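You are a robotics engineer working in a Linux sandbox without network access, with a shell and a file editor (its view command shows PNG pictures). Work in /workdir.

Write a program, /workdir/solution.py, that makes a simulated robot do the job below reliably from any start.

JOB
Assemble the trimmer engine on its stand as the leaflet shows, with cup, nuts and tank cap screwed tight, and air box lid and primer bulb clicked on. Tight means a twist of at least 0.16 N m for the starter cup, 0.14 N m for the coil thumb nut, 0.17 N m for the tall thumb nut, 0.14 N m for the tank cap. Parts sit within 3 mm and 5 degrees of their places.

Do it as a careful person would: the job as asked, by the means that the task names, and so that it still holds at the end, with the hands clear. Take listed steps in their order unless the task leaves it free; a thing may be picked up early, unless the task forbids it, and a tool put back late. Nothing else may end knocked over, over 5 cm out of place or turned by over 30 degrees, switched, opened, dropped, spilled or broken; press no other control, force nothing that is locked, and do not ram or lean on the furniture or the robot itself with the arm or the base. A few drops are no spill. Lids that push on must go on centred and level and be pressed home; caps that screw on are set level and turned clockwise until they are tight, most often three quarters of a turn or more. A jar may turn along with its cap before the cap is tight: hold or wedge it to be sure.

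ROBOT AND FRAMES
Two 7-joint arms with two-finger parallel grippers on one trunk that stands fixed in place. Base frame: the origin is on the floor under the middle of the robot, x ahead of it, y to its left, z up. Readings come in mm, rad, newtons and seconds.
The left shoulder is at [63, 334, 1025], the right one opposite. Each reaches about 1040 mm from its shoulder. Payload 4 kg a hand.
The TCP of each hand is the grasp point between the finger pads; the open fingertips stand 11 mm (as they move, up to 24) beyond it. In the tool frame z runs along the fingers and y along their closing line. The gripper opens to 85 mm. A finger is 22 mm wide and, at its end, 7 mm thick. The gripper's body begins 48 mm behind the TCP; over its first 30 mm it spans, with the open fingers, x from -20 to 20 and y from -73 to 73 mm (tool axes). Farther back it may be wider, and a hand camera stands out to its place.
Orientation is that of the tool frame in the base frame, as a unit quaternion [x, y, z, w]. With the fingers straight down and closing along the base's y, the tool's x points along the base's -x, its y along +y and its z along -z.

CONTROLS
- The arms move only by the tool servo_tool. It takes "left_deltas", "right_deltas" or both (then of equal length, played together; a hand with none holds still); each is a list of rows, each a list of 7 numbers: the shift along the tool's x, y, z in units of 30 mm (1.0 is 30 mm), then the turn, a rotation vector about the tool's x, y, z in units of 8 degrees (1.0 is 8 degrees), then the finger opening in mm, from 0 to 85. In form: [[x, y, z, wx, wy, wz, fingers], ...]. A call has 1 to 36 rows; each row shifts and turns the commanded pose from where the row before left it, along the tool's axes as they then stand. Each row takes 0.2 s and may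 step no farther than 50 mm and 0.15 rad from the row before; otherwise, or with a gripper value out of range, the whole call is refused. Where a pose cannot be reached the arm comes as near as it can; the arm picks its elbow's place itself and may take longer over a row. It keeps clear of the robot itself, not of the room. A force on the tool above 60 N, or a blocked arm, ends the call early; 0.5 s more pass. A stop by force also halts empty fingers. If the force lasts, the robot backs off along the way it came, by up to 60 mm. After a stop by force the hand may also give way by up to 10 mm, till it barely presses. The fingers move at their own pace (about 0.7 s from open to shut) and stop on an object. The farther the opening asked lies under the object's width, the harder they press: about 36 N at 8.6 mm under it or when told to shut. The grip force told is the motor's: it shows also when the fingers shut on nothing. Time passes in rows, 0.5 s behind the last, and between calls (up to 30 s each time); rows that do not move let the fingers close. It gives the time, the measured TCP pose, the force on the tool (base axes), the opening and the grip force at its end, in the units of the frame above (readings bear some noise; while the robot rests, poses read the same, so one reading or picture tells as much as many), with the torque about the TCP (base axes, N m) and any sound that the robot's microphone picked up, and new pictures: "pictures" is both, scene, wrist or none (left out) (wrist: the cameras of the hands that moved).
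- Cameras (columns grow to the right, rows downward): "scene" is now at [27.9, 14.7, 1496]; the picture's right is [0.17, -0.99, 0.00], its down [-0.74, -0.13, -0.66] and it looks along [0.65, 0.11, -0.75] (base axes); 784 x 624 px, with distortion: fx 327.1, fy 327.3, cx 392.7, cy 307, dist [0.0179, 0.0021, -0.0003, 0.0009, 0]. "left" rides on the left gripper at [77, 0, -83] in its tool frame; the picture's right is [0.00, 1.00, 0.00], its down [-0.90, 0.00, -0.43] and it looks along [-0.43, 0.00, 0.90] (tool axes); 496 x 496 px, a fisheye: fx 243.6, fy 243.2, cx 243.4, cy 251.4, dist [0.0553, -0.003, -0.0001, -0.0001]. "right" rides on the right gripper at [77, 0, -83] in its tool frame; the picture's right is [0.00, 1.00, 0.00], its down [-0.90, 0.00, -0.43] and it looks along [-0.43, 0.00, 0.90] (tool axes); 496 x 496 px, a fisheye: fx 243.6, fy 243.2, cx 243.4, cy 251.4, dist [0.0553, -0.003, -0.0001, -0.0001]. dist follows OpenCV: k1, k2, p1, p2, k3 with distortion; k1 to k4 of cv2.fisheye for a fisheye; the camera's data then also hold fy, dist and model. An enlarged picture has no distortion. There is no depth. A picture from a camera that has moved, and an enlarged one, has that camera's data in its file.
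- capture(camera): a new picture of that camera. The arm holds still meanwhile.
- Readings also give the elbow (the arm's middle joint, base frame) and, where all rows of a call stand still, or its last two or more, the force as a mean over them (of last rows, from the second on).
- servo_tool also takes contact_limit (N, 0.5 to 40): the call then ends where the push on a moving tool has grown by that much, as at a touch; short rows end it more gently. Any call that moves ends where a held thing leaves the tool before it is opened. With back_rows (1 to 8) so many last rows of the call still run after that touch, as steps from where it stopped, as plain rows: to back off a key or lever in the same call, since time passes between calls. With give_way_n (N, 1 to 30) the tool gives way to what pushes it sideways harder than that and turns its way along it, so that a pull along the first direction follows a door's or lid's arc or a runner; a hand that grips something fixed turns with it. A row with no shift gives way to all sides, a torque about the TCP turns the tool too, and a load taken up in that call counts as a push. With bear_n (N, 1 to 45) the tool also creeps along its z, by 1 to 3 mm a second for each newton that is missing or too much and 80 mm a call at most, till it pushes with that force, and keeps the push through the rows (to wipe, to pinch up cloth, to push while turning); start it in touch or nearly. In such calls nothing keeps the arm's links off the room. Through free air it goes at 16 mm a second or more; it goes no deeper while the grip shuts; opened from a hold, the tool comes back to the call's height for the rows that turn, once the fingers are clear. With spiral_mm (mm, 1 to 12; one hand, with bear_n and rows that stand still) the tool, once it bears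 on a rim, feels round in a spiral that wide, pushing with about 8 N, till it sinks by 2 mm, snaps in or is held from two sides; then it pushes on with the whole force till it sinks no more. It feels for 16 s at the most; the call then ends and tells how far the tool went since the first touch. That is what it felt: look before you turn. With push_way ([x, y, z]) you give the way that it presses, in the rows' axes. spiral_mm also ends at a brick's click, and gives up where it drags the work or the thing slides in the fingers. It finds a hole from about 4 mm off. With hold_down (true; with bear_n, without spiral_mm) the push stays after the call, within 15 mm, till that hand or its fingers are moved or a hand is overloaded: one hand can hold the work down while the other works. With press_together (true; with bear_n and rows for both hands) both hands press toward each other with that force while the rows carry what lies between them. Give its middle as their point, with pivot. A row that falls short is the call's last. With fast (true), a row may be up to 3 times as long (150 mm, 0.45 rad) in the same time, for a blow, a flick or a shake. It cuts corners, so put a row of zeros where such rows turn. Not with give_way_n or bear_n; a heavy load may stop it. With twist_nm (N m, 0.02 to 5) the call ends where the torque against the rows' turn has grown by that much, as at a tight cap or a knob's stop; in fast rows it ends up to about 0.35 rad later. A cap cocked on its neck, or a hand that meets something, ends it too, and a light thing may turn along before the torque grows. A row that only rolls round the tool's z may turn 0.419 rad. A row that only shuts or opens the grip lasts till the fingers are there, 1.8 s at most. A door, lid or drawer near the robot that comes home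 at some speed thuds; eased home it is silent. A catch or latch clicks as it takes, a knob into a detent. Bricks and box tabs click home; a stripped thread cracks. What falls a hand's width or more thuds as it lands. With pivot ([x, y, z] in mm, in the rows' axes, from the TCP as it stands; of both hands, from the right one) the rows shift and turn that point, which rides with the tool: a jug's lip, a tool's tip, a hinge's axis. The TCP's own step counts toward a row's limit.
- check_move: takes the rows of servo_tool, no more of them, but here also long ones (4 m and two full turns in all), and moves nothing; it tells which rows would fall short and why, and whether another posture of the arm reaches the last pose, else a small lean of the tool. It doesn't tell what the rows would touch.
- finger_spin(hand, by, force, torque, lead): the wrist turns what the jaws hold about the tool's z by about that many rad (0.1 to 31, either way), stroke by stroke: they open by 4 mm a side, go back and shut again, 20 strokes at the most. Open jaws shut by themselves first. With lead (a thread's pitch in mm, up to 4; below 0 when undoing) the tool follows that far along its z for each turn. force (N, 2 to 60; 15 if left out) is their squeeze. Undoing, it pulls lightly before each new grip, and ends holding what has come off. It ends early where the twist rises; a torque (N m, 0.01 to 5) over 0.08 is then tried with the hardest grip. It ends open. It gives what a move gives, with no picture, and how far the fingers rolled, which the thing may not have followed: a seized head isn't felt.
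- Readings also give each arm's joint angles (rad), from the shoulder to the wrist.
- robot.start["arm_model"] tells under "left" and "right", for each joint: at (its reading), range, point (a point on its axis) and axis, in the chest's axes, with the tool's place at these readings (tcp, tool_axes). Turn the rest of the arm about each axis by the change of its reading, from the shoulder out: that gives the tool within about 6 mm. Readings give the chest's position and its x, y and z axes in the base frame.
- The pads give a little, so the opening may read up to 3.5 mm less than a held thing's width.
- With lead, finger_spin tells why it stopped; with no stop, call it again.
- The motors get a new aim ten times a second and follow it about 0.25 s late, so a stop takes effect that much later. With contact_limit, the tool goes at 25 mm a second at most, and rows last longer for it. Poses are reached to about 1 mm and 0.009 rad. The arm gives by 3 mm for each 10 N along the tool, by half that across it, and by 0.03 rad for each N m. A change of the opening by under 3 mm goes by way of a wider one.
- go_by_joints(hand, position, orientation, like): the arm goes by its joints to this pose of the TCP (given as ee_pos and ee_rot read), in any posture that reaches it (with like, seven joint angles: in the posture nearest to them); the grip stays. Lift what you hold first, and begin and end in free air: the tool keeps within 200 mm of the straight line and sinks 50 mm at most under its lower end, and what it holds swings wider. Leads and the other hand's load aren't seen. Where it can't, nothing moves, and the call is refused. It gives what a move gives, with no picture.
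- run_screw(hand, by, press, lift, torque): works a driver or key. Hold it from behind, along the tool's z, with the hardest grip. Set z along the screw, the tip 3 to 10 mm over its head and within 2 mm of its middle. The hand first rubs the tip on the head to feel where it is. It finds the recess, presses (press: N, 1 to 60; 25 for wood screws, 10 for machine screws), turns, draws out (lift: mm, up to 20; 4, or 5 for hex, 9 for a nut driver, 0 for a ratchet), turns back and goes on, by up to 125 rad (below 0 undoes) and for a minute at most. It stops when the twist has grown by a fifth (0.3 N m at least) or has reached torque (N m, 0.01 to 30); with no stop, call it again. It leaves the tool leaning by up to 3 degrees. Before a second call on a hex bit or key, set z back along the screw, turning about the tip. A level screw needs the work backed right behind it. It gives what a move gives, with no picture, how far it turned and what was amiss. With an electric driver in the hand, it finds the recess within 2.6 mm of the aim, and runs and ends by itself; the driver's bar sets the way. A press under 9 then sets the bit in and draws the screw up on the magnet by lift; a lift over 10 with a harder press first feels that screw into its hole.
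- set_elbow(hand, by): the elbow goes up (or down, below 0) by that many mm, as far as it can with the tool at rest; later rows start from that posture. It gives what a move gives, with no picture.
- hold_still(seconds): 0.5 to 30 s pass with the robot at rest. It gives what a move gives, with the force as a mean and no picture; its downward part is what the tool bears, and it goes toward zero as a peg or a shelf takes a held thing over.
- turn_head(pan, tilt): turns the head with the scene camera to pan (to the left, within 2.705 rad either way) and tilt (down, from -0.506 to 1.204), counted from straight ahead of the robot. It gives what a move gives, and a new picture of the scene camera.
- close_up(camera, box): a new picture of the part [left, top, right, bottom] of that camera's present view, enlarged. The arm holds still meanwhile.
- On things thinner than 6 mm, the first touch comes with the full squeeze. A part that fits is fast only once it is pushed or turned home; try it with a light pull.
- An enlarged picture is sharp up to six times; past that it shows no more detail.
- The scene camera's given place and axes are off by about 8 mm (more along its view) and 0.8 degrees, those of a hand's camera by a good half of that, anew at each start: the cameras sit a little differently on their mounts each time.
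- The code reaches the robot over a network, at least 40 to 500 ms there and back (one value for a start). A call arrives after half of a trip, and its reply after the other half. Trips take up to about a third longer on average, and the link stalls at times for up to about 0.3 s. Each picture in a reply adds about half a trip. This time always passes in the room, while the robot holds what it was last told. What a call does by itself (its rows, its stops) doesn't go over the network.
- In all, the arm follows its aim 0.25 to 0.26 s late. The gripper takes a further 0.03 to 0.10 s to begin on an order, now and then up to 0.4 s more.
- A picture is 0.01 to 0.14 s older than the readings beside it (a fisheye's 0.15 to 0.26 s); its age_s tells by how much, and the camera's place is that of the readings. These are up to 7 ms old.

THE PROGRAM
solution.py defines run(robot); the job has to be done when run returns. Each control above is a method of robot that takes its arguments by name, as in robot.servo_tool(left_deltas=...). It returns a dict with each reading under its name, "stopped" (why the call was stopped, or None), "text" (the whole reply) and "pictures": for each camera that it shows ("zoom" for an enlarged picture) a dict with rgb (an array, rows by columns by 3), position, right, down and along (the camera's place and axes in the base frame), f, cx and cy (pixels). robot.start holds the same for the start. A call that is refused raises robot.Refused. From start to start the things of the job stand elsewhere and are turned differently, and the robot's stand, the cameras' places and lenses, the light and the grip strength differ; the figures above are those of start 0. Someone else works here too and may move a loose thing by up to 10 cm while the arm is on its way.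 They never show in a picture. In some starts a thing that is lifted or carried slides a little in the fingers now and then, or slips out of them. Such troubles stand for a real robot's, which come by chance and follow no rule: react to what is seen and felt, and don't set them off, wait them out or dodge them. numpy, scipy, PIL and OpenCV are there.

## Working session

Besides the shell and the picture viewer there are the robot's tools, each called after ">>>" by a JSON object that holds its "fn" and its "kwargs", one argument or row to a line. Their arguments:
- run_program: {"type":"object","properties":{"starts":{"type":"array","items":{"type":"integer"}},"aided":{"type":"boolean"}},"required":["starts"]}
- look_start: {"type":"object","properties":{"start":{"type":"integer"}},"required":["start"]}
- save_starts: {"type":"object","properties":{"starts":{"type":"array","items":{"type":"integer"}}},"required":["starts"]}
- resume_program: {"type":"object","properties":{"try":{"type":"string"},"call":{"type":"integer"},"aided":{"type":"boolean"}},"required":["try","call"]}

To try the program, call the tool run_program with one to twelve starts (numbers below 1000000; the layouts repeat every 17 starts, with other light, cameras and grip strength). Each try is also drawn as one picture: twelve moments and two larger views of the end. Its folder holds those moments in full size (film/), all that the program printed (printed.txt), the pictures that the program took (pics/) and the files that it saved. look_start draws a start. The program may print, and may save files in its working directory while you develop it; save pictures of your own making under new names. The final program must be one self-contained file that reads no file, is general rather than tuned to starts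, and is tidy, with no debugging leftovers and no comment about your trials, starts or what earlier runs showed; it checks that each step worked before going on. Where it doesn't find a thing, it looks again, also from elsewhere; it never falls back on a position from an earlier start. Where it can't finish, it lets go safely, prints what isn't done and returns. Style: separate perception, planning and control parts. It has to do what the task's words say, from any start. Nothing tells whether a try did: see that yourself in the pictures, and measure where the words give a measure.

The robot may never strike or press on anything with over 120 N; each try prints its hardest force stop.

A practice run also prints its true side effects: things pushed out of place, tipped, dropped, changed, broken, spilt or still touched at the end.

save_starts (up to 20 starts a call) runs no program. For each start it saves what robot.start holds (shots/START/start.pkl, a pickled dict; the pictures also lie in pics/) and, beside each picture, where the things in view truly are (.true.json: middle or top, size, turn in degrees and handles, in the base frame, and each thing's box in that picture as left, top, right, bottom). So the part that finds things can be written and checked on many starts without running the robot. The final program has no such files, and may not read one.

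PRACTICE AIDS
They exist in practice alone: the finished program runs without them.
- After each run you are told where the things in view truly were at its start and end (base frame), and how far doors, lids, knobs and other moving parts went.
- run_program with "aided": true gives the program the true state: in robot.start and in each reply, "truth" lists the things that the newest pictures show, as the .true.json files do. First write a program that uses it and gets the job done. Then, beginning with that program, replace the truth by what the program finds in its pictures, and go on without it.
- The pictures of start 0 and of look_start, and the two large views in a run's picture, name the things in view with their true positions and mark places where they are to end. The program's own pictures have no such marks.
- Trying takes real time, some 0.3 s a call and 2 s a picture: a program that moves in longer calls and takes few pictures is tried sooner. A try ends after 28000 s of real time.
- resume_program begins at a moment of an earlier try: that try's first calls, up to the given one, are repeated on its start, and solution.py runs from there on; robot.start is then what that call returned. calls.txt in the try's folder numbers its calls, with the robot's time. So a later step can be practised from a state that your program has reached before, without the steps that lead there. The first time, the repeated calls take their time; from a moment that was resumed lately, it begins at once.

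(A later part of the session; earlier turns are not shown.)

>>> {"fn": "run_program", "kwargs": {
  "starts": [0,1,2,3,5,17]
}}

```text
start 0: the program ran to its end; ended at 791 s after 318 calls; force stops 0; side effects: none; picture: runs/024_start0/film.png
truly, at the start (base frame, mm): finned flywheel middle [601.0, 340.0, 754.0], turned -71.0 degrees; coil spacer middle [579.0, 146.0, 745.0], turned -87.0 degrees; coil spacer middle [609.0, -23.0, 745.0], turned -116.0 degrees; ignition coil middle [540.0, -74.0, 749.0], turned -75.0 degrees; fan cover middle [770.0, 343.0, 771.0], turned -95.0 degrees; pull starter middle [782.0, -135.0, 756.0], turned -82.0 degrees; pleated filter middle [660.0, -91.0, 749.0], turned -95.0 degrees; tank mount middle [623.0, 445.0, 749.0], turned -109.0 degrees; tank mount middle [641.0, 565.0, 749.0], turned -112.0 degrees; fuel tank middle [753.0, 500.0, 773.0], turned -98.0 degrees; starter cup middle [540.0, 243.0, 748.0], turned -104.0 degrees; coil thumb nut middle [516.0, 136.0, 751.0], turned -110.0 degrees; coil thumb nut middle [517.0, 67.0, 751.0], turned -129.0 degrees; tall thumb nut middle [706.0, -309.0, 752.0], turned -94.0 degrees; tall thumb nut middle [891.0, -301.0, 752.0], turned -60.0 degrees; air box lid middle [629.0, -199.0, 750.0], turned -75.0 degrees
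truly, at the end (base frame, mm): finned flywheel middle [601.0, 340.0, 754.0], turned -71.0 degrees; coil spacer middle [579.0, 146.0, 745.0], turned -87.0 degrees; coil spacer middle [609.0, -23.0, 745.0], turned -116.0 degrees; ignition coil middle [540.0, -74.0, 749.0], turned -75.0 degrees; fan cover middle [715.0, 100.0, 832.0], turned -90.0 degrees; pull starter middle [681.0, 101.0, 869.0], turned -90.0 degrees; pleated filter middle [761.0, -16.0, 795.0], turned -90.0 degrees; tank mount middle [769.0, 222.0, 769.0], turned -134.0 degrees; tank mount middle [661.0, 222.0, 769.0], turned -136.0 degrees; fuel tank middle [715.0, 222.0, 801.0], turned -91.0 degrees; starter cup middle [540.0, 243.0, 748.0], turned -104.0 degrees; coil thumb nut middle [516.0, 136.0, 751.0], turned -110.0 degrees; coil thumb nut middle [517.0, 67.0, 751.0], turned -129.0 degrees; tall thumb nut middle [706.0, -309.0, 752.0], turned -94.0 degrees; tall thumb nut middle [695.0, 164.0, 871.0], turned -62.0 degrees; air box lid middle [761.0, -16.0, 799.0], turned -90.0 degrees

start 1: the program ran to its end; ended at 668 s after 301 calls; force stops 0; side effects: none; picture: runs/024_start1/film.png
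truly, at the start (base frame, mm): finned flywheel middle [568.0, 331.0, 754.0], turned -118.0 degrees; coil spacer middle [616.0, 202.0, 745.0], turned -87.0 degrees; coil spacer middle [569.0, 114.0, 745.0], turned -106.0 degrees; ignition coil middle [534.0, -108.0, 749.0], turned -81.0 degrees; fan cover middle [772.0, 367.0, 771.0], turned -85.0 degrees; pull starter middle [779.0, -144.0, 756.0], turned -86.0 degrees; pleated filter middle [647.0, -102.0, 749.0], turned -125.0 degrees; tank mount middle [511.0, 449.0, 749.0], turned -104.0 degrees; tank mount middle [652.0, 446.0, 749.0], turned -99.0 degrees; fuel tank middle [756.0, 524.0, 773.0], turned -87.0 degrees; starter cup middle [563.0, 206.0, 748.0], turned -89.0 degrees; coil thumb nut middle [609.0, 95.0, 751.0], turned -122.0 degrees; coil thumb nut middle [588.0, -12.0, 751.0], turned -63.0 degrees; tall thumb nut middle [869.0, -182.0, 752.0], turned -79.0 degrees; tall thumb nut middle [722.0, -306.0, 752.0], turned -59.0 degrees; air box lid middle [632.0, -251.0, 750.0], turned -76.0 degrees
truly, at the end (base frame, mm): finned flywheel middle [568.0, 331.0, 754.0], turned -118.0 degrees; coil spacer middle [616.0, 202.0, 745.0], turned -87.0 degrees; coil spacer middle [569.0, 114.0, 745.0], turned -106.0 degrees; ignition coil middle [534.0, -108.0, 749.0], turned -81.0 degrees; fan cover middle [716.0, 100.0, 832.0], turned -90.0 degrees; pull starter middle [682.0, 101.0, 869.0], turned -90.0 degrees; pleated filter middle [761.0, -16.0, 795.0], turned -90.0 degrees; tank mount middle [769.0, 222.0, 769.0], turned -127.0 degrees; tank mount middle [661.0, 222.0, 769.0], turned -136.0 degrees; fuel tank middle [715.0, 222.0, 801.0], turned -91.0 degrees; starter cup middle [563.0, 206.0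, 748.0], turned -89.0 degrees; coil thumb nut middle [609.0, 95.0, 751.0], turned -122.0 degrees; coil thumb nut middle [588.0, -12.0, 751.0], turned -63.0 degrees; tall thumb nut middle [869.0, -182.0, 752.0], turned -79.0 degrees; tall thumb nut middle [695.0, 164.0, 871.0], turned -82.0 degrees; air box lid middle [761.0, -16.0, 799.0], turned -90.0 degrees

start 2: the program ran to its end; ended at 602 s after 242 calls; force stops 0; side effects: none; picture: runs/024_start2/film.png
truly, at the start (base frame, mm): finned flywheel middle [572.0, 323.0, 754.0], turned -86.0 degrees; coil spacer middle [614.0, 167.0, 745.0], turned -77.0 degrees; coil spacer middle [559.0, 156.0, 745.0], turned -55.0 degrees; ignition coil middle [543.0, -85.0, 749.0], turned -97.0 degrees; fan cover middle [728.0, 344.0, 771.0], turned -71.0 degrees; pull starter middle [841.0, -159.0, 756.0], turned -88.0 degrees; pleated filter middle [727.0, -145.0, 749.0], turned -117.0 degrees; tank mount middle [615.0, 471.0, 749.0], turned -127.0 degrees; tank mount middle [545.0, 511.0, 749.0], turned -95.0 degrees; fuel tank middle [867.0, 515.0, 773.0], turned -72.0 degrees; starter cup middle [536.0, 221.0, 748.0], turned -88.0 degrees; coil thumb nut middle [581.0, 40.0, 751.0], turned -84.0 degrees; coil thumb nut middle [602.0, -93.0, 751.0], turned -75.0 degrees; tall thumb nut middle [750.0, -331.0, 752.0], turned -57.0 degrees; tall thumb nut middle [694.0, -343.0, 752.0], turned -80.0 degrees; air box lid middle [662.0, -252.0, 750.0], turned -113.0 degrees
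truly, at the end (base frame, mm): finned flywheel middle [695.0, 100.0, 817.0], turned -106.0 degrees; coil spacer middle [757.0, 74.0, 805.0], turned -81.0 degrees; coil spacer middle [757.0, 126.0, 805.0], turned -54.0 degrees; ignition coil middle [757.0, 101.0, 819.0], turned -90.0 degrees; fan cover middle [728.0, 344.0, 771.0], turned -71.0 degrees; pull starter middle [841.0, -159.0, 756.0], turned -88.0 degrees; pleated filter middle [727.0, -145.0, 749.0], turned -117.0 degrees; tank mount middle [615.0, 471.0, 749.0], turned -127.0 degrees; tank mount middle [545.0, 511.0, 749.0], turned -95.0 degrees; fuel tank middle [867.0, 515.0, 773.0], turned -72.0 degrees; starter cup middle [695.0, 100.0, 840.0], turned -42.0 degrees; coil thumb nut middle [581.0, 40.0, 751.0], turned -84.0 degrees; coil thumb nut middle [757.0, 74.0, 829.0], turned -48.0 degrees; tall thumb nut middle [750.0, -331.0, 752.0], turned -57.0 degrees; tall thumb nut middle [694.0, -343.0, 752.0], turned -80.0 degrees; air box lid middle [662.0, -252.0, 750.0], turned -113.0 degrees

start 3: the program ran to its end; ended at 697 s after 314 calls; force stops 0; side effects: none; picture: runs/024_start3/film.png
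truly, at the start (base frame, mm): finned flywheel middle [590.0, 325.0, 754.0], turned -73.0 degrees; coil spacer middle [593.0, 41.0, 745.0], turned -92.0 degrees; coil spacer middle [532.0, 83.0, 745.0], turned -123.0 degrees; ignition coil middle [591.0, -81.0, 749.0], turned -66.0 degrees; fan cover middle [765.0, 373.0, 771.0], turned -100.0 degrees; pull starter middle [782.0, -146.0, 756.0], turned -92.0 degrees; pleated filter middle [671.0, -130.0, 749.0], turned -92.0 degrees; tank mount middle [608.0, 466.0, 749.0], turned -77.0 degrees; tank mount middle [540.0, 470.0, 749.0], turned -81.0 degrees; fuel tank middle [817.0, 549.0, 773.0], turned -91.0 degrees; starter cup middle [581.0, 222.0, 748.0], turned -78.0 degrees; coil thumb nut middle [601.0, 87.0, 751.0], turned -116.0 degrees; coil thumb nut middle [534.0, 30.0, 751.0], turned -60.0 degrees; tall thumb nut middle [747.0, -259.0, 752.0], turned -58.0 degrees; tall thumb nut middle [735.0, -345.0, 752.0], turned -117.0 degrees; air box lid middle [644.0, -229.0, 750.0], turned -89.0 degrees
truly, at the end (base frame, mm): finned flywheel middle [590.0, 325.0, 754.0], turned -73.0 degrees; coil spacer middle [593.0, 41.0, 745.0], turned -92.0 degrees; coil spacer middle [532.0, 83.0, 745.0], turned -123.0 degrees; ignition coil middle [591.0, -81.0, 749.0], turned -66.0 degrees; fan cover middle [716.0, 100.0, 832.0], turned -90.0 degrees; pull starter middle [682.0, 100.0, 869.0], turned -90.0 degrees; pleated filter middle [761.0, -16.0, 795.0], turned -90.0 degrees; tank mount middle [661.0, 222.0, 769.0], turned -91.0 degrees; tank mount middle [769.0, 222.0, 769.0], turned -115.0 degrees; fuel tank middle [715.0, 222.0, 801.0], turned -91.0 degrees; starter cup middle [581.0, 222.0, 748.0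], turned -78.0 degrees; coil thumb nut middle [601.0, 87.0, 751.0], turned -116.0 degrees; coil thumb nut middle [534.0, 30.0, 751.0], turned -60.0 degrees; tall thumb nut middle [747.0, -259.0, 752.0], turned -58.0 degrees; tall thumb nut middle [695.0, 164.0, 871.0], turned -117.0 degrees; air box lid middle [761.0, -16.0, 799.0], turned -90.0 degrees

start 5: the program ran to its end; ended at 563 s after 224 calls; force stops 0; side effects: none; picture: runs/024_start5/film.png
truly, at the start (base frame, mm): finned flywheel middle [573.0, 345.0, 754.0], turned -94.0 degrees; coil spacer middle [600.0, 258.0, 745.0], turned -56.0 degrees; coil spacer middle [607.0, -9.0, 745.0], turned -97.0 degrees; ignition coil middle [579.0, -98.0, 749.0], turned -85.0 degrees; fan cover middle [747.0, 350.0, 771.0], turned -93.0 degrees; pull starter middle [861.0, -146.0, 756.0], turned -89.0 degrees; pleated filter middle [730.0, -94.0, 749.0], turned -85.0 degrees; tank mount middle [539.0, 429.0, 749.0], turned -111.0 degrees; tank mount middle [624.0, 557.0, 749.0], turned -96.0 degrees; fuel tank middle [745.0, 496.0, 773.0], turned -77.0 degrees; starter cup middle [538.0, 250.0, 748.0], turned -88.0 degrees; coil thumb nut middle [612.0, 116.0, 751.0], turned -115.0 degrees; coil thumb nut middle [522.0, 118.0, 751.0], turned -74.0 degrees; tall thumb nut middle [764.0, -228.0, 752.0], turned -84.0 degrees; tall thumb nut middle [919.0, -284.0, 752.0], turned -115.0 degrees; air box lid middle [636.0, -203.0, 750.0], turned -102.0 degrees
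truly, at the end (base frame, mm): finned flywheel middle [695.0, 100.0, 817.0], turned -113.0 degrees; coil spacer middle [758.0, 126.0, 805.0], turned -66.0 degrees; coil spacer middle [757.0, 74.0, 805.0], turned -96.0 degrees; ignition coil middle [757.0, 101.0, 819.0], turned -90.0 degrees; fan cover middle [747.0, 350.0, 771.0], turned -93.0 degrees; pull starter middle [861.0, -146.0, 756.0], turned -89.0 degrees; pleated filter middle [730.0, -94.0, 749.0], turned -85.0 degrees; tank mount middle [539.0, 429.0, 749.0], turned -111.0 degrees; tank mount middle [624.0, 557.0, 749.0], turned -96.0 degrees; fuel tank middle [745.0, 496.0, 773.0], turned -77.0 degrees; starter cup middle [695.0, 100.0, 840.0], turned -42.0 degrees; coil thumb nut middle [757.0, 74.0, 829.0], turned -115.0 degrees; coil thumb nut middle [522.0, 118.0, 751.0], turned -74.0 degrees; tall thumb nut middle [764.0, -228.0, 752.0], turned -84.0 degrees; tall thumb nut middle [919.0, -284.0, 752.0], turned -115.0 degrees; air box lid middle [636.0, -203.0, 750.0], turned -102.0 degrees

start 17: the program ran to its end; ended at 581 s after 276 calls; force stops 0; side effects: none; picture: runs/024_start17/film.png
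truly, at the start (base frame, mm): finned flywheel middle [601.0, 340.0, 754.0], turned -71.0 degrees; coil spacer middle [579.0, 146.0, 745.0], turned -87.0 degrees; coil spacer middle [609.0, -23.0, 745.0], turned -116.0 degrees; ignition coil middle [540.0, -74.0, 749.0], turned -75.0 degrees; fan cover middle [770.0, 343.0, 771.0], turned -95.0 degrees; pull starter middle [782.0, -135.0, 756.0], turned -82.0 degrees; pleated filter middle [660.0, -91.0, 749.0], turned -95.0 degrees; tank mount middle [623.0, 445.0, 749.0], turned -109.0 degrees; tank mount middle [641.0, 565.0, 749.0], turned -112.0 degrees; fuel tank middle [753.0, 500.0, 773.0], turned -98.0 degrees; starter cup middle [540.0, 243.0, 748.0], turned -104.0 degrees; coil thumb nut middle [516.0, 136.0, 751.0], turned -110.0 degrees; coil thumb nut middle [517.0, 67.0, 751.0], turned -129.0 degrees; tall thumb nut middle [706.0, -309.0, 752.0], turned -94.0 degrees; tall thumb nut middle [891.0, -301.0, 752.0], turned -60.0 degrees; air box lid middle [629.0, -199.0, 750.0], turned -75.0 degrees
truly, at the end (base frame, mm): finned flywheel middle [601.0, 340.0, 754.0], turned -71.0 degrees; coil spacer middle [579.0, 146.0, 745.0], turned -87.0 degrees; coil spacer middle [609.0, -23.0, 745.0], turned -116.0 degrees; ignition coil middle [540.0, -74.0, 749.0], turned -75.0 degrees; fan cover middle [716.0, 100.0, 831.0], turned -90.0 degrees; pull starter middle [681.0, 101.0, 869.0], turned -90.0 degrees; pleated filter middle [761.0, -16.0, 795.0], turned -90.0 degrees; tank mount middle [769.0, 222.0, 769.0], turned -136.0 degrees; tank mount middle [661.0, 222.0, 769.0], turned -137.0 degrees; fuel tank middle [715.0, 222.0, 801.0], turned -91.0 degrees; starter cup middle [540.0, 243.0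, 748.0], turned -104.0 degrees; coil thumb nut middle [516.0, 136.0, 751.0], turned -110.0 degrees; coil thumb nut middle [517.0, 67.0, 751.0], turned -129.0 degrees; tall thumb nut middle [706.0, -309.0, 752.0], turned -94.0 degrees; tall thumb nut middle [695.0, 164.0, 875.0], turned -171.0 degrees; air box lid middle [761.0, -16.0, 799.0], turned -91.0 degrees
```

```bash
cd /workdir/dev; ls; wc -l src/*.py; cat nt.sh; cat x4.py; cat harness.py; cat build.py
```

```text
base.py
build.py
cal1.py
cal2.py
cal3.py
cal4.py
cal5_cam.pkl
cal5_mix.pkl
cal5_tool.pkl
cal_a.pkl
cal_all.pkl
data0.py
fitparts.py
fitstand.py
geo.py
harness.py
layouts.pkl
lg.py
m.png
m1.png
m2.png
mont.py
nt.sh
offline.py
sh.py
src
survey.py
t.py
tfind.py
tpath.py
tplan.py
x1.py
x2.py
x3.py
x4.py
x_survey.py
  230 src/a_geometry.py
  192 src/b_models.py
  195 src/c_view.py
  144 src/d_finding.py
   84 src/e_reach.py
  116 src/f_plan.py
  153 src/g_arm.py
  106 src/h_work.py
  268 src/i_skills.py
 1488 total
#!/bin/bash
# nt.sh run from to [exclude-regex]
awk -F: -v a=$2 -v b=$3 '$1>=a && $1<=b' /workdir/runs/$1*/notes.txt | grep -Ev "${4:-^$}" | sed -E 's/stopped in row ([0-9]+) \((left|right) hand\): /STOP\1 /; s/the force on the tool changed.*/contact/; s/; the commanded pose is now the measured one//' | cut -c1-${W:-190}
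_assemble=assemble
def assemble(place):
    place.survey()
    A=int(abs(Spy.robot.start['left_ee_pos'][0])*10)%2
    keep=[0,1,2,3,4,6] if A else [7,8,9,10,11,12,13,14,15,16]
    note('subset',keep)
    for i,p in enumerate(place.parts):
        if i not in keep: p.done=True; p.skip=True
    _assemble(place)


# ---- dev harness ----
import pickle, copyreg, traceback, time as _time
np.set_printoptions(suppress=True, precision=2, linewidth=200)
def fmt(a):
    if isinstance(a,(float,np.floating)): return '%.2f'%a
    if isinstance(a,np.ndarray): return '['+' '.join('%.2f'%v if abs(v)<1 else '%.1f'%v for v in a.ravel())+']'
    return str(a)
def note(*a):
    line='%d: '%Spy.count+' '.join(fmt(x) for x in a)
    open('notes.txt','a').write(line+'\n')
class Spy:
    count=0; robot=None; pics=0
    def __getattr__(self,name):
        if name.startswith('__'): raise AttributeError(name)
        f=getattr(Spy.robot,name)
        if not callable(f) or isinstance(f,type): return f
        def call(**k):
            r=f(**k); Spy.count+=1
            brief={a:(('%d rows'%len(b)) if a.endswith('deltas') else b) for a,b in k.items() if a not in('pictures',)}
            open('calls.log','a').write('#%d %s %s\n%s\n'%(Spy.count,name,brief,r.get('text','')))
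            return r
        return call
def _ids():
    g=globals(); d={id(v):k for k,v in g.items() if (isinstance(v,type) and v.__module__==Spy.__module__) or isinstance(v,(Kind,Shape))}
    d.update({id(s):'STEPS[%d]'%i for i,s in enumerate(STEPS)}); d.update({id(s.kind.shape):'STEPS[%d].kind.shape'%i for i,s in enumerate(STEPS)}); return d
def save_state(name,obj):
    ids=_ids()
    class P(pickle.Pickler):
        def persistent_id(self,o): return 'Spy()' if isinstance(o,Spy) else None
        def reducer_override(self,o):
            if id(o) in ids: return (eval,('__import__("builtins")._G.get(%r) or eval(%r,__import__("builtins")._G)'%(ids[id(o)],ids[id(o)]),))
            return NotImplemented
    with open(f'state_{name}.pkl','wb') as f: P(f).dump((Spy.count,obj))
    note('== state',name,'call',Spy.count)
def load_state(run,name):
    import glob,builtins
    builtins._G=globals()
    d=glob.glob(f'/workdir/runs/{run}')[0]
    class U(pickle.Unpickler):
        def persistent_load(self,p): return Spy()
    Spy.count,obj=U(open(f'{d}/state_{name}.pkl','rb')).load(); return obj
_look=Arm.look
def _logged_look(self,target,radius):
    v=_look(self,target,radius)
    pickle.dump(dict(rgb=v.rgb,f=v.focal,cx=v.centre[0],cy=v.centre[1],pose=v.pose,tool=self.pose,gap=self.gap),open('v%03d.pkl'%Spy.count,'wb'))
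    return v
Arm.look=_logged_look
def tail(arm):
    t=arm.reply['text'].split('head pan, tilt')[-1].split('\n',1)
    return t[1][:200].replace('the commanded pose now lies on the row','').replace('\n',' | ') if len(t)>1 else ''
def resume(robot,run,name):
    Spy.robot=robot
    place=load_state(run,name)
    for arm in place.arms.values(): arm.read(robot.start)
    return place
_run=run
def run(robot):
    Spy.robot=robot
    _run(Spy())
import sys,glob
src=''.join(open(f).read() for f in sorted(glob.glob('/workdir/dev/src/*.py')))
for t in sys.argv[1:]: src+='\n\n'+open('/workdir/dev/'+t).read()
open('/workdir/solution.py','w').write(src)
compile(src,'solution.py','exec')
```

```bash
cd /workdir/dev; cat src/i_skills.py
```

```text
class Handling:
    """Takes a part up, carries it and sets it down by a plan."""

    def __init__(self, place, part, plan):
        self.place, self.part, self.plan, self.shape = place, part, plan, part.kind.shape
        self.arm, self.width = place.arms[plan.side], plan.grip.width
        self.hold, self.bias = inverse(plan.grasp), np.zeros(6)

    @property
    def carried(self):
        return self.arm.pose @ self.hold

    @property
    def height(self):
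        """How far the held part is over its seat."""
        return self.carried[2, 3] - self.plan.seat[2, 3]

    @property
    def holding(self):
        return self.arm.opening == 0 and abs(self.arm.gap - self.width) < 4.5

    def over_seat(self, height):
        return shift(z=height) @ self.plan.seat @ inverse(self.hold)

    def state(self, name):
        note(name, 'at', untwist(inverse(self.plan.seat) @ self.carried), 'F', self.arm.force, 'M', self.arm.moment, self.arm.gap, tail(self.arm))

    def look(self, pose):
        return self.arm.look(apply(pose, self.shape.middle), 1.1 * self.shape.size + 12)

    def fit_standing(self, view, guess):
        others = self.place.things(without=[self.part])
        guess = (match_edges(view, self.shape, [guess], 5) or [guess])[0]
        pose = fit_pose([view], self.shape, guess, (2, 2, 0, 0, 0, 4 * bool(self.part.kind.period)), screens=others)
        note('seen', (pose - self.part.pose)[:2, 3], wrap(heading(pose) - heading(self.part.pose)), edge_support(view, self.shape, pose, others))
        if edge_support(view, self.shape, pose, others) < 0.5:
            raise Trouble('it is not where it was')
        return pose

    def pick(self):
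        arm, part, grip = self.arm, self.part, self.plan.grip
        self.place.make_way_for(arm)
        arm.opening = self.width + APPROACH_ROOM
        self.place.travel(arm, shift(z=max(HOVER, self.shape.height - grip.low + 14)) @ part.pose @ self.plan.grasp)
        part.pose = self.fit_standing(self.look(part.pose), part.pose)
        grasp = part.pose @ self.plan.grasp
        arm.follow([shift(z=grip.high - grip.low + 4) @ grasp], 15, rest=2)
        arm.follow([grasp], 5, rest=1, contact_limit=8)
        note('down', arm.position - grasp[:3, 3], tail(arm))
        if np.linalg.norm(arm.position - grasp[:3, 3]) > 4:
            raise Trouble('the fingers met something beside it')
        arm.set_opening(0)
        if not self.holding:
            raise Trouble('the fingers did not shut on it')
        view = self.look(part.pose)
        part.pose = self.fit_standing(view, part.pose)
        self.hold = inverse(arm.pose) @ part.pose
        self.bias = self.slide_seen(view)[1]
        note('gripped', arm.gap, arm.reply[arm.side + '_gripper_force'], arm.force, untwist(self.plan.grasp @ self.hold), 'bias', self.bias)
        arm.follow([shift(z=10) @ arm.pose], 5, rest=3)
        self.check_hold()
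        part.pose = None

    def between_pads(self):
        """The point between the pads, with z up and y along the closing line."""
        grip = self.plan.grip
        across = unit(self.arm.pose[:3, 1] * (1, 1, 0))
        return frame(apply(self.carried, (*grip.at, (grip.low + grip.high) / 2)), np.c_[np.cross(across, UP), across, UP])

    def slide_seen(self, view, drops=(0,)):
        """How well, and by what slide and swing between the pads, the part fits a picture."""
        about, fits = self.between_pads(), []
        for drop in drops:
            pose = fit_pose([view], self.shape, shift(z=-drop) @ self.carried, (0.5, 0.3, 2, 0.3, 4, 0.3),
                            about=shift(z=-drop) @ about)
            fits.append((edge_support(view, self.shape, pose), untwist(inverse(about) @ pose @ inverse(self.carried) @ about)))
            if fits[-1][0] > 0.8:
                break
        return max(fits, key=first)

    def check_hold(self):
        """Makes sure that the part is still in the fingers, and notes how it has slid there."""
        if not self.holding:
            raise Trouble('it slipped out of the fingers')
        support, slide = self.slide_seen(self.look(self.carried), (0, 4, 8, 12))
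        slide = slide - self.bias
        note('hold', slide, support, self.arm.gap)
        if support < 0.5:
            raise Trouble('it sits oddly in the fingers')
        if abs(slide[2]) > 1.5 or abs(slide[4]) > 4:
            about = self.between_pads()
            self.hold = inverse(self.arm.pose) @ about @ twist(slide) @ inverse(about) @ self.carried
            note('SLID')

    def carry(self, height):
        self.place.travel(self.arm, self.over_seat(height), apply(self.hold, self.shape.cloud))
        self.check_hold()

    def lower(self, height):
        """Goes straight down until the part is at a height or meets something."""
        self.arm.follow([shift(z=height - self.height) @ self.arm.pose], 4, rest=2, contact_limit=8)
        self.state('lowered')

    def let_go(self):
        arm = self.arm
        self.part.pose = self.carried
        arm.set_opening(self.width + RELEASE_ROOM)
        arm.follow([shift(z=45) @ arm.pose], 12)


class Fitting(Handling):
    """Brings a part to its seat on the stand and makes it fast."""

    def run(self):
        step = self.part.step
        self.pick()
        self.carry(step.entry + 12)
        self.insert()
        if step.thread:
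            self.screw()
        clicked = step.clicks and self.press((8, 14))
        self.let_go()
        self.part.pose = self.plan.seat
        if step.clicks and not clicked:
            self.inspect()
            self.press_from_above()
        self.inspect()

    def insert(self):
        """Lowers the part over its pin; where it sticks, feels round for the way."""
        arm, step = self.arm, self.part.step
        arm.home_in(self.over_seat(step.entry + 3))
        self.state('aimed')
        self.lower(step.rest - 2.5)
        for _ in range(2):
            if self.height < step.rest + 2 or not self.holding:
                break
            arm.play(arm.still(2), bear_n=10, push_way=arm.down(), spiral_mm=3)
            self.state('SPIRAL')
        if not self.holding:
            raise Trouble('it slipped out of the fingers')

    def press(self, forces):
        """Presses down harder and harder; gives whether a click was heard."""
        for force in forces:
            self.arm.play(self.arm.still(5), bear_n=force, push_way=self.arm.down())
            self.state('pressed')
            if self.arm.heard_click:
                return True
        return False

    def press_from_above(self):
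        """Presses on the middle of the part's top with the fingertips."""
        arm, gap = self.arm, 0.4 * self.width
        lowest = np.array([-PAD_HALF_WIDTH * np.sign(arm.pose[2, 0]), 0, fingertip(gap)])
        top = apply(self.plan.seat, (0, 0, self.shape.height))
        touching = frame(top - arm.pose[:3, :3] @ lowest, arm.pose[:3, :3])
        arm.opening = gap
        arm.follow([shift(z=self.part.step.rest + 8) @ touching], 15, rest=2)
        arm.follow([shift(z=-2) @ arm.pose @ inverse(arm.pose) @ touching], 4, rest=1, contact_limit=6)
        self.hold = inverse(touching) @ self.plan.seat
        self.state('touch')
        clicked = self.press((12, 20, 28, 36, 44))
        arm.opening = self.width + RELEASE_ROOM
        arm.follow([shift(z=3) @ arm.pose, shift(z=45) @ arm.pose], 12)
        return clicked

    def inspect(self):
        """Looks whether the part sits on its seat."""
        view, seat, others = self.look(self.plan.seat), self.plan.seat, self.place.things(without=[self.part])
        pose = fit_pose([view], self.shape, seat, (0.3, 0.3, 3, 0.7, 0.7, 2 * bool(self.part.kind.period)), screens=others)
        note('inspected', untwist(inverse(seat) @ pose), edge_support(view, self.shape, pose, others))

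    def turning(self, degrees, step, sink=0.0):
        """Rows that turn the hand clockwise about the part's axis."""
        count, down = math.ceil(abs(degrees) / step), -self.hold[:3, 2]
        return [[*(down * sink / count / 30).tolist(), *(down * degrees / count / 8).tolist(), self.arm.opening]] * count

    def twist_felt(self):
        """The torque (N m) against turning clockwise about the part's axis."""
        lever = (self.arm.position - self.carried[:3, 3]) / 1000
        return float(self.arm.moment[2] + np.cross(lever, self.arm.force)[2])

    def stroke(self, twist_limit):
        """Shuts the fingers and turns with a light push; gives how far, and whether the twist stopped it."""
        arm, before = self.arm, self.arm.pose
        arm.opening = 0.0
        stopped = arm.play(arm.still(1) + self.turning(STROKE, 8.5, sink=1.0), pivot=self.hold[:3, 3].tolist(), twist_nm=twist_limit)
        self.state('stroke')
        return (wrap(heading(before) - heading(arm.pose)), True) if stopped else (STROKE, False)

    def turn_back(self, degrees, miss):
        """Opens the fingers and turns back for a new stroke, making up for the miss at the start of the last."""
        arm = self.arm
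        arm.opening = self.width + RELEASE_ROOM
        rows = arm.still(1) + (self.turning(-degrees, 8.5, sink=-degrees / STROKE) if degrees > 0.5 else [])
        arm.play(rows + [[*(-miss[:3] / 30).tolist(), *(-miss[3:] / 8).tolist(), arm.opening]] + arm.still(1), pivot=self.hold[:3, 3].tolist())

    def screw(self):
        """Turns the part down its thread, stroke by stroke, and tightens it."""
        arm, step, thread = self.arm, self.part.step, self.part.step.thread
        start, turns = self.height, 0.0
        while turns < step.rest / thread.pitch + 3:
            before = arm.pose
            turned, stopped = self.stroke(thread.tight)
            if not self.holding:
                raise Trouble('the fingers lost it on its thread')
            turns += turned / 360
            home = shift(z=max(start - turns * thread.pitch, 0)) @ self.plan.seat
            miss = 0.7 * untwist(inverse(home @ self.plan.grasp) @ before)
            self.turn_back(turned, miss)
            self.hold = inverse(self.plan.grasp)
            note('   back', turns, untwist(inverse(home) @ self.carried))
            if stopped and self.tighten():
                return
        raise Trouble('it does not get tight')

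    def tighten(self):
        """Turns on in small steps until the twist is surely enough; gives whether it got there."""
        arm, goal, felt = self.arm, self.part.step.thread.tight + 0.07, []
        arm.set_opening(0)
        while len(felt) < 24 and (len(felt) < 8 or max(felt) > 0.09):
            arm.play(self.turning(3, 3) + arm.still(2), pivot=self.hold[:3, 3].tolist())
            felt.append(self.twist_felt())
            if felt[-1] > goal:
                arm.play(arm.still(2))
                felt[-1] = (felt[-1] + self.twist_felt()) / 2
                if felt[-1] > goal - 0.02:
                    break
        note('TWISTS', np.array(felt), arm.gap, tail(arm))
        if max(felt) > 0.09:
            return True
        self.turn_back(3 * len(felt), np.zeros(6))
        return False


def assemble(place):
    for part in [part for part in place.parts if not part.done]:
        for attempt in range(4):
            try:
                if part.pose is None:
                    place.survey()
                if part.pose is None:
                    raise Trouble('it is not to be seen')
                plan = plan_step(part.step, part.pose, place.stand, place.relief(without=[part]), place.reaches)
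                if plan is None:
                    raise Trouble('no hand can take it to its seat')
                note('####', place.parts.index(part), part.kind.name, plan.side, 'tilt', 180 - lean(plan.grasp), plan.grip.width, 't', place.arms[plan.side].reply['time_s'])
                Fitting(place, part, plan).run()
                part.done = True
                break
            except Trouble as trouble:
                note('TROUBLE', trouble)
                for arm in place.arms.values():
                    if arm.opening == 0:
                        arm.set_opening(arm.gap + RELEASE_ROOM)
                    arm.follow([shift(z=20) @ arm.pose])
                part.pose = None
        else:
            return


def run(robot):
    place = Workplace(robot)
    place.get_ready()
    assemble(place)
```

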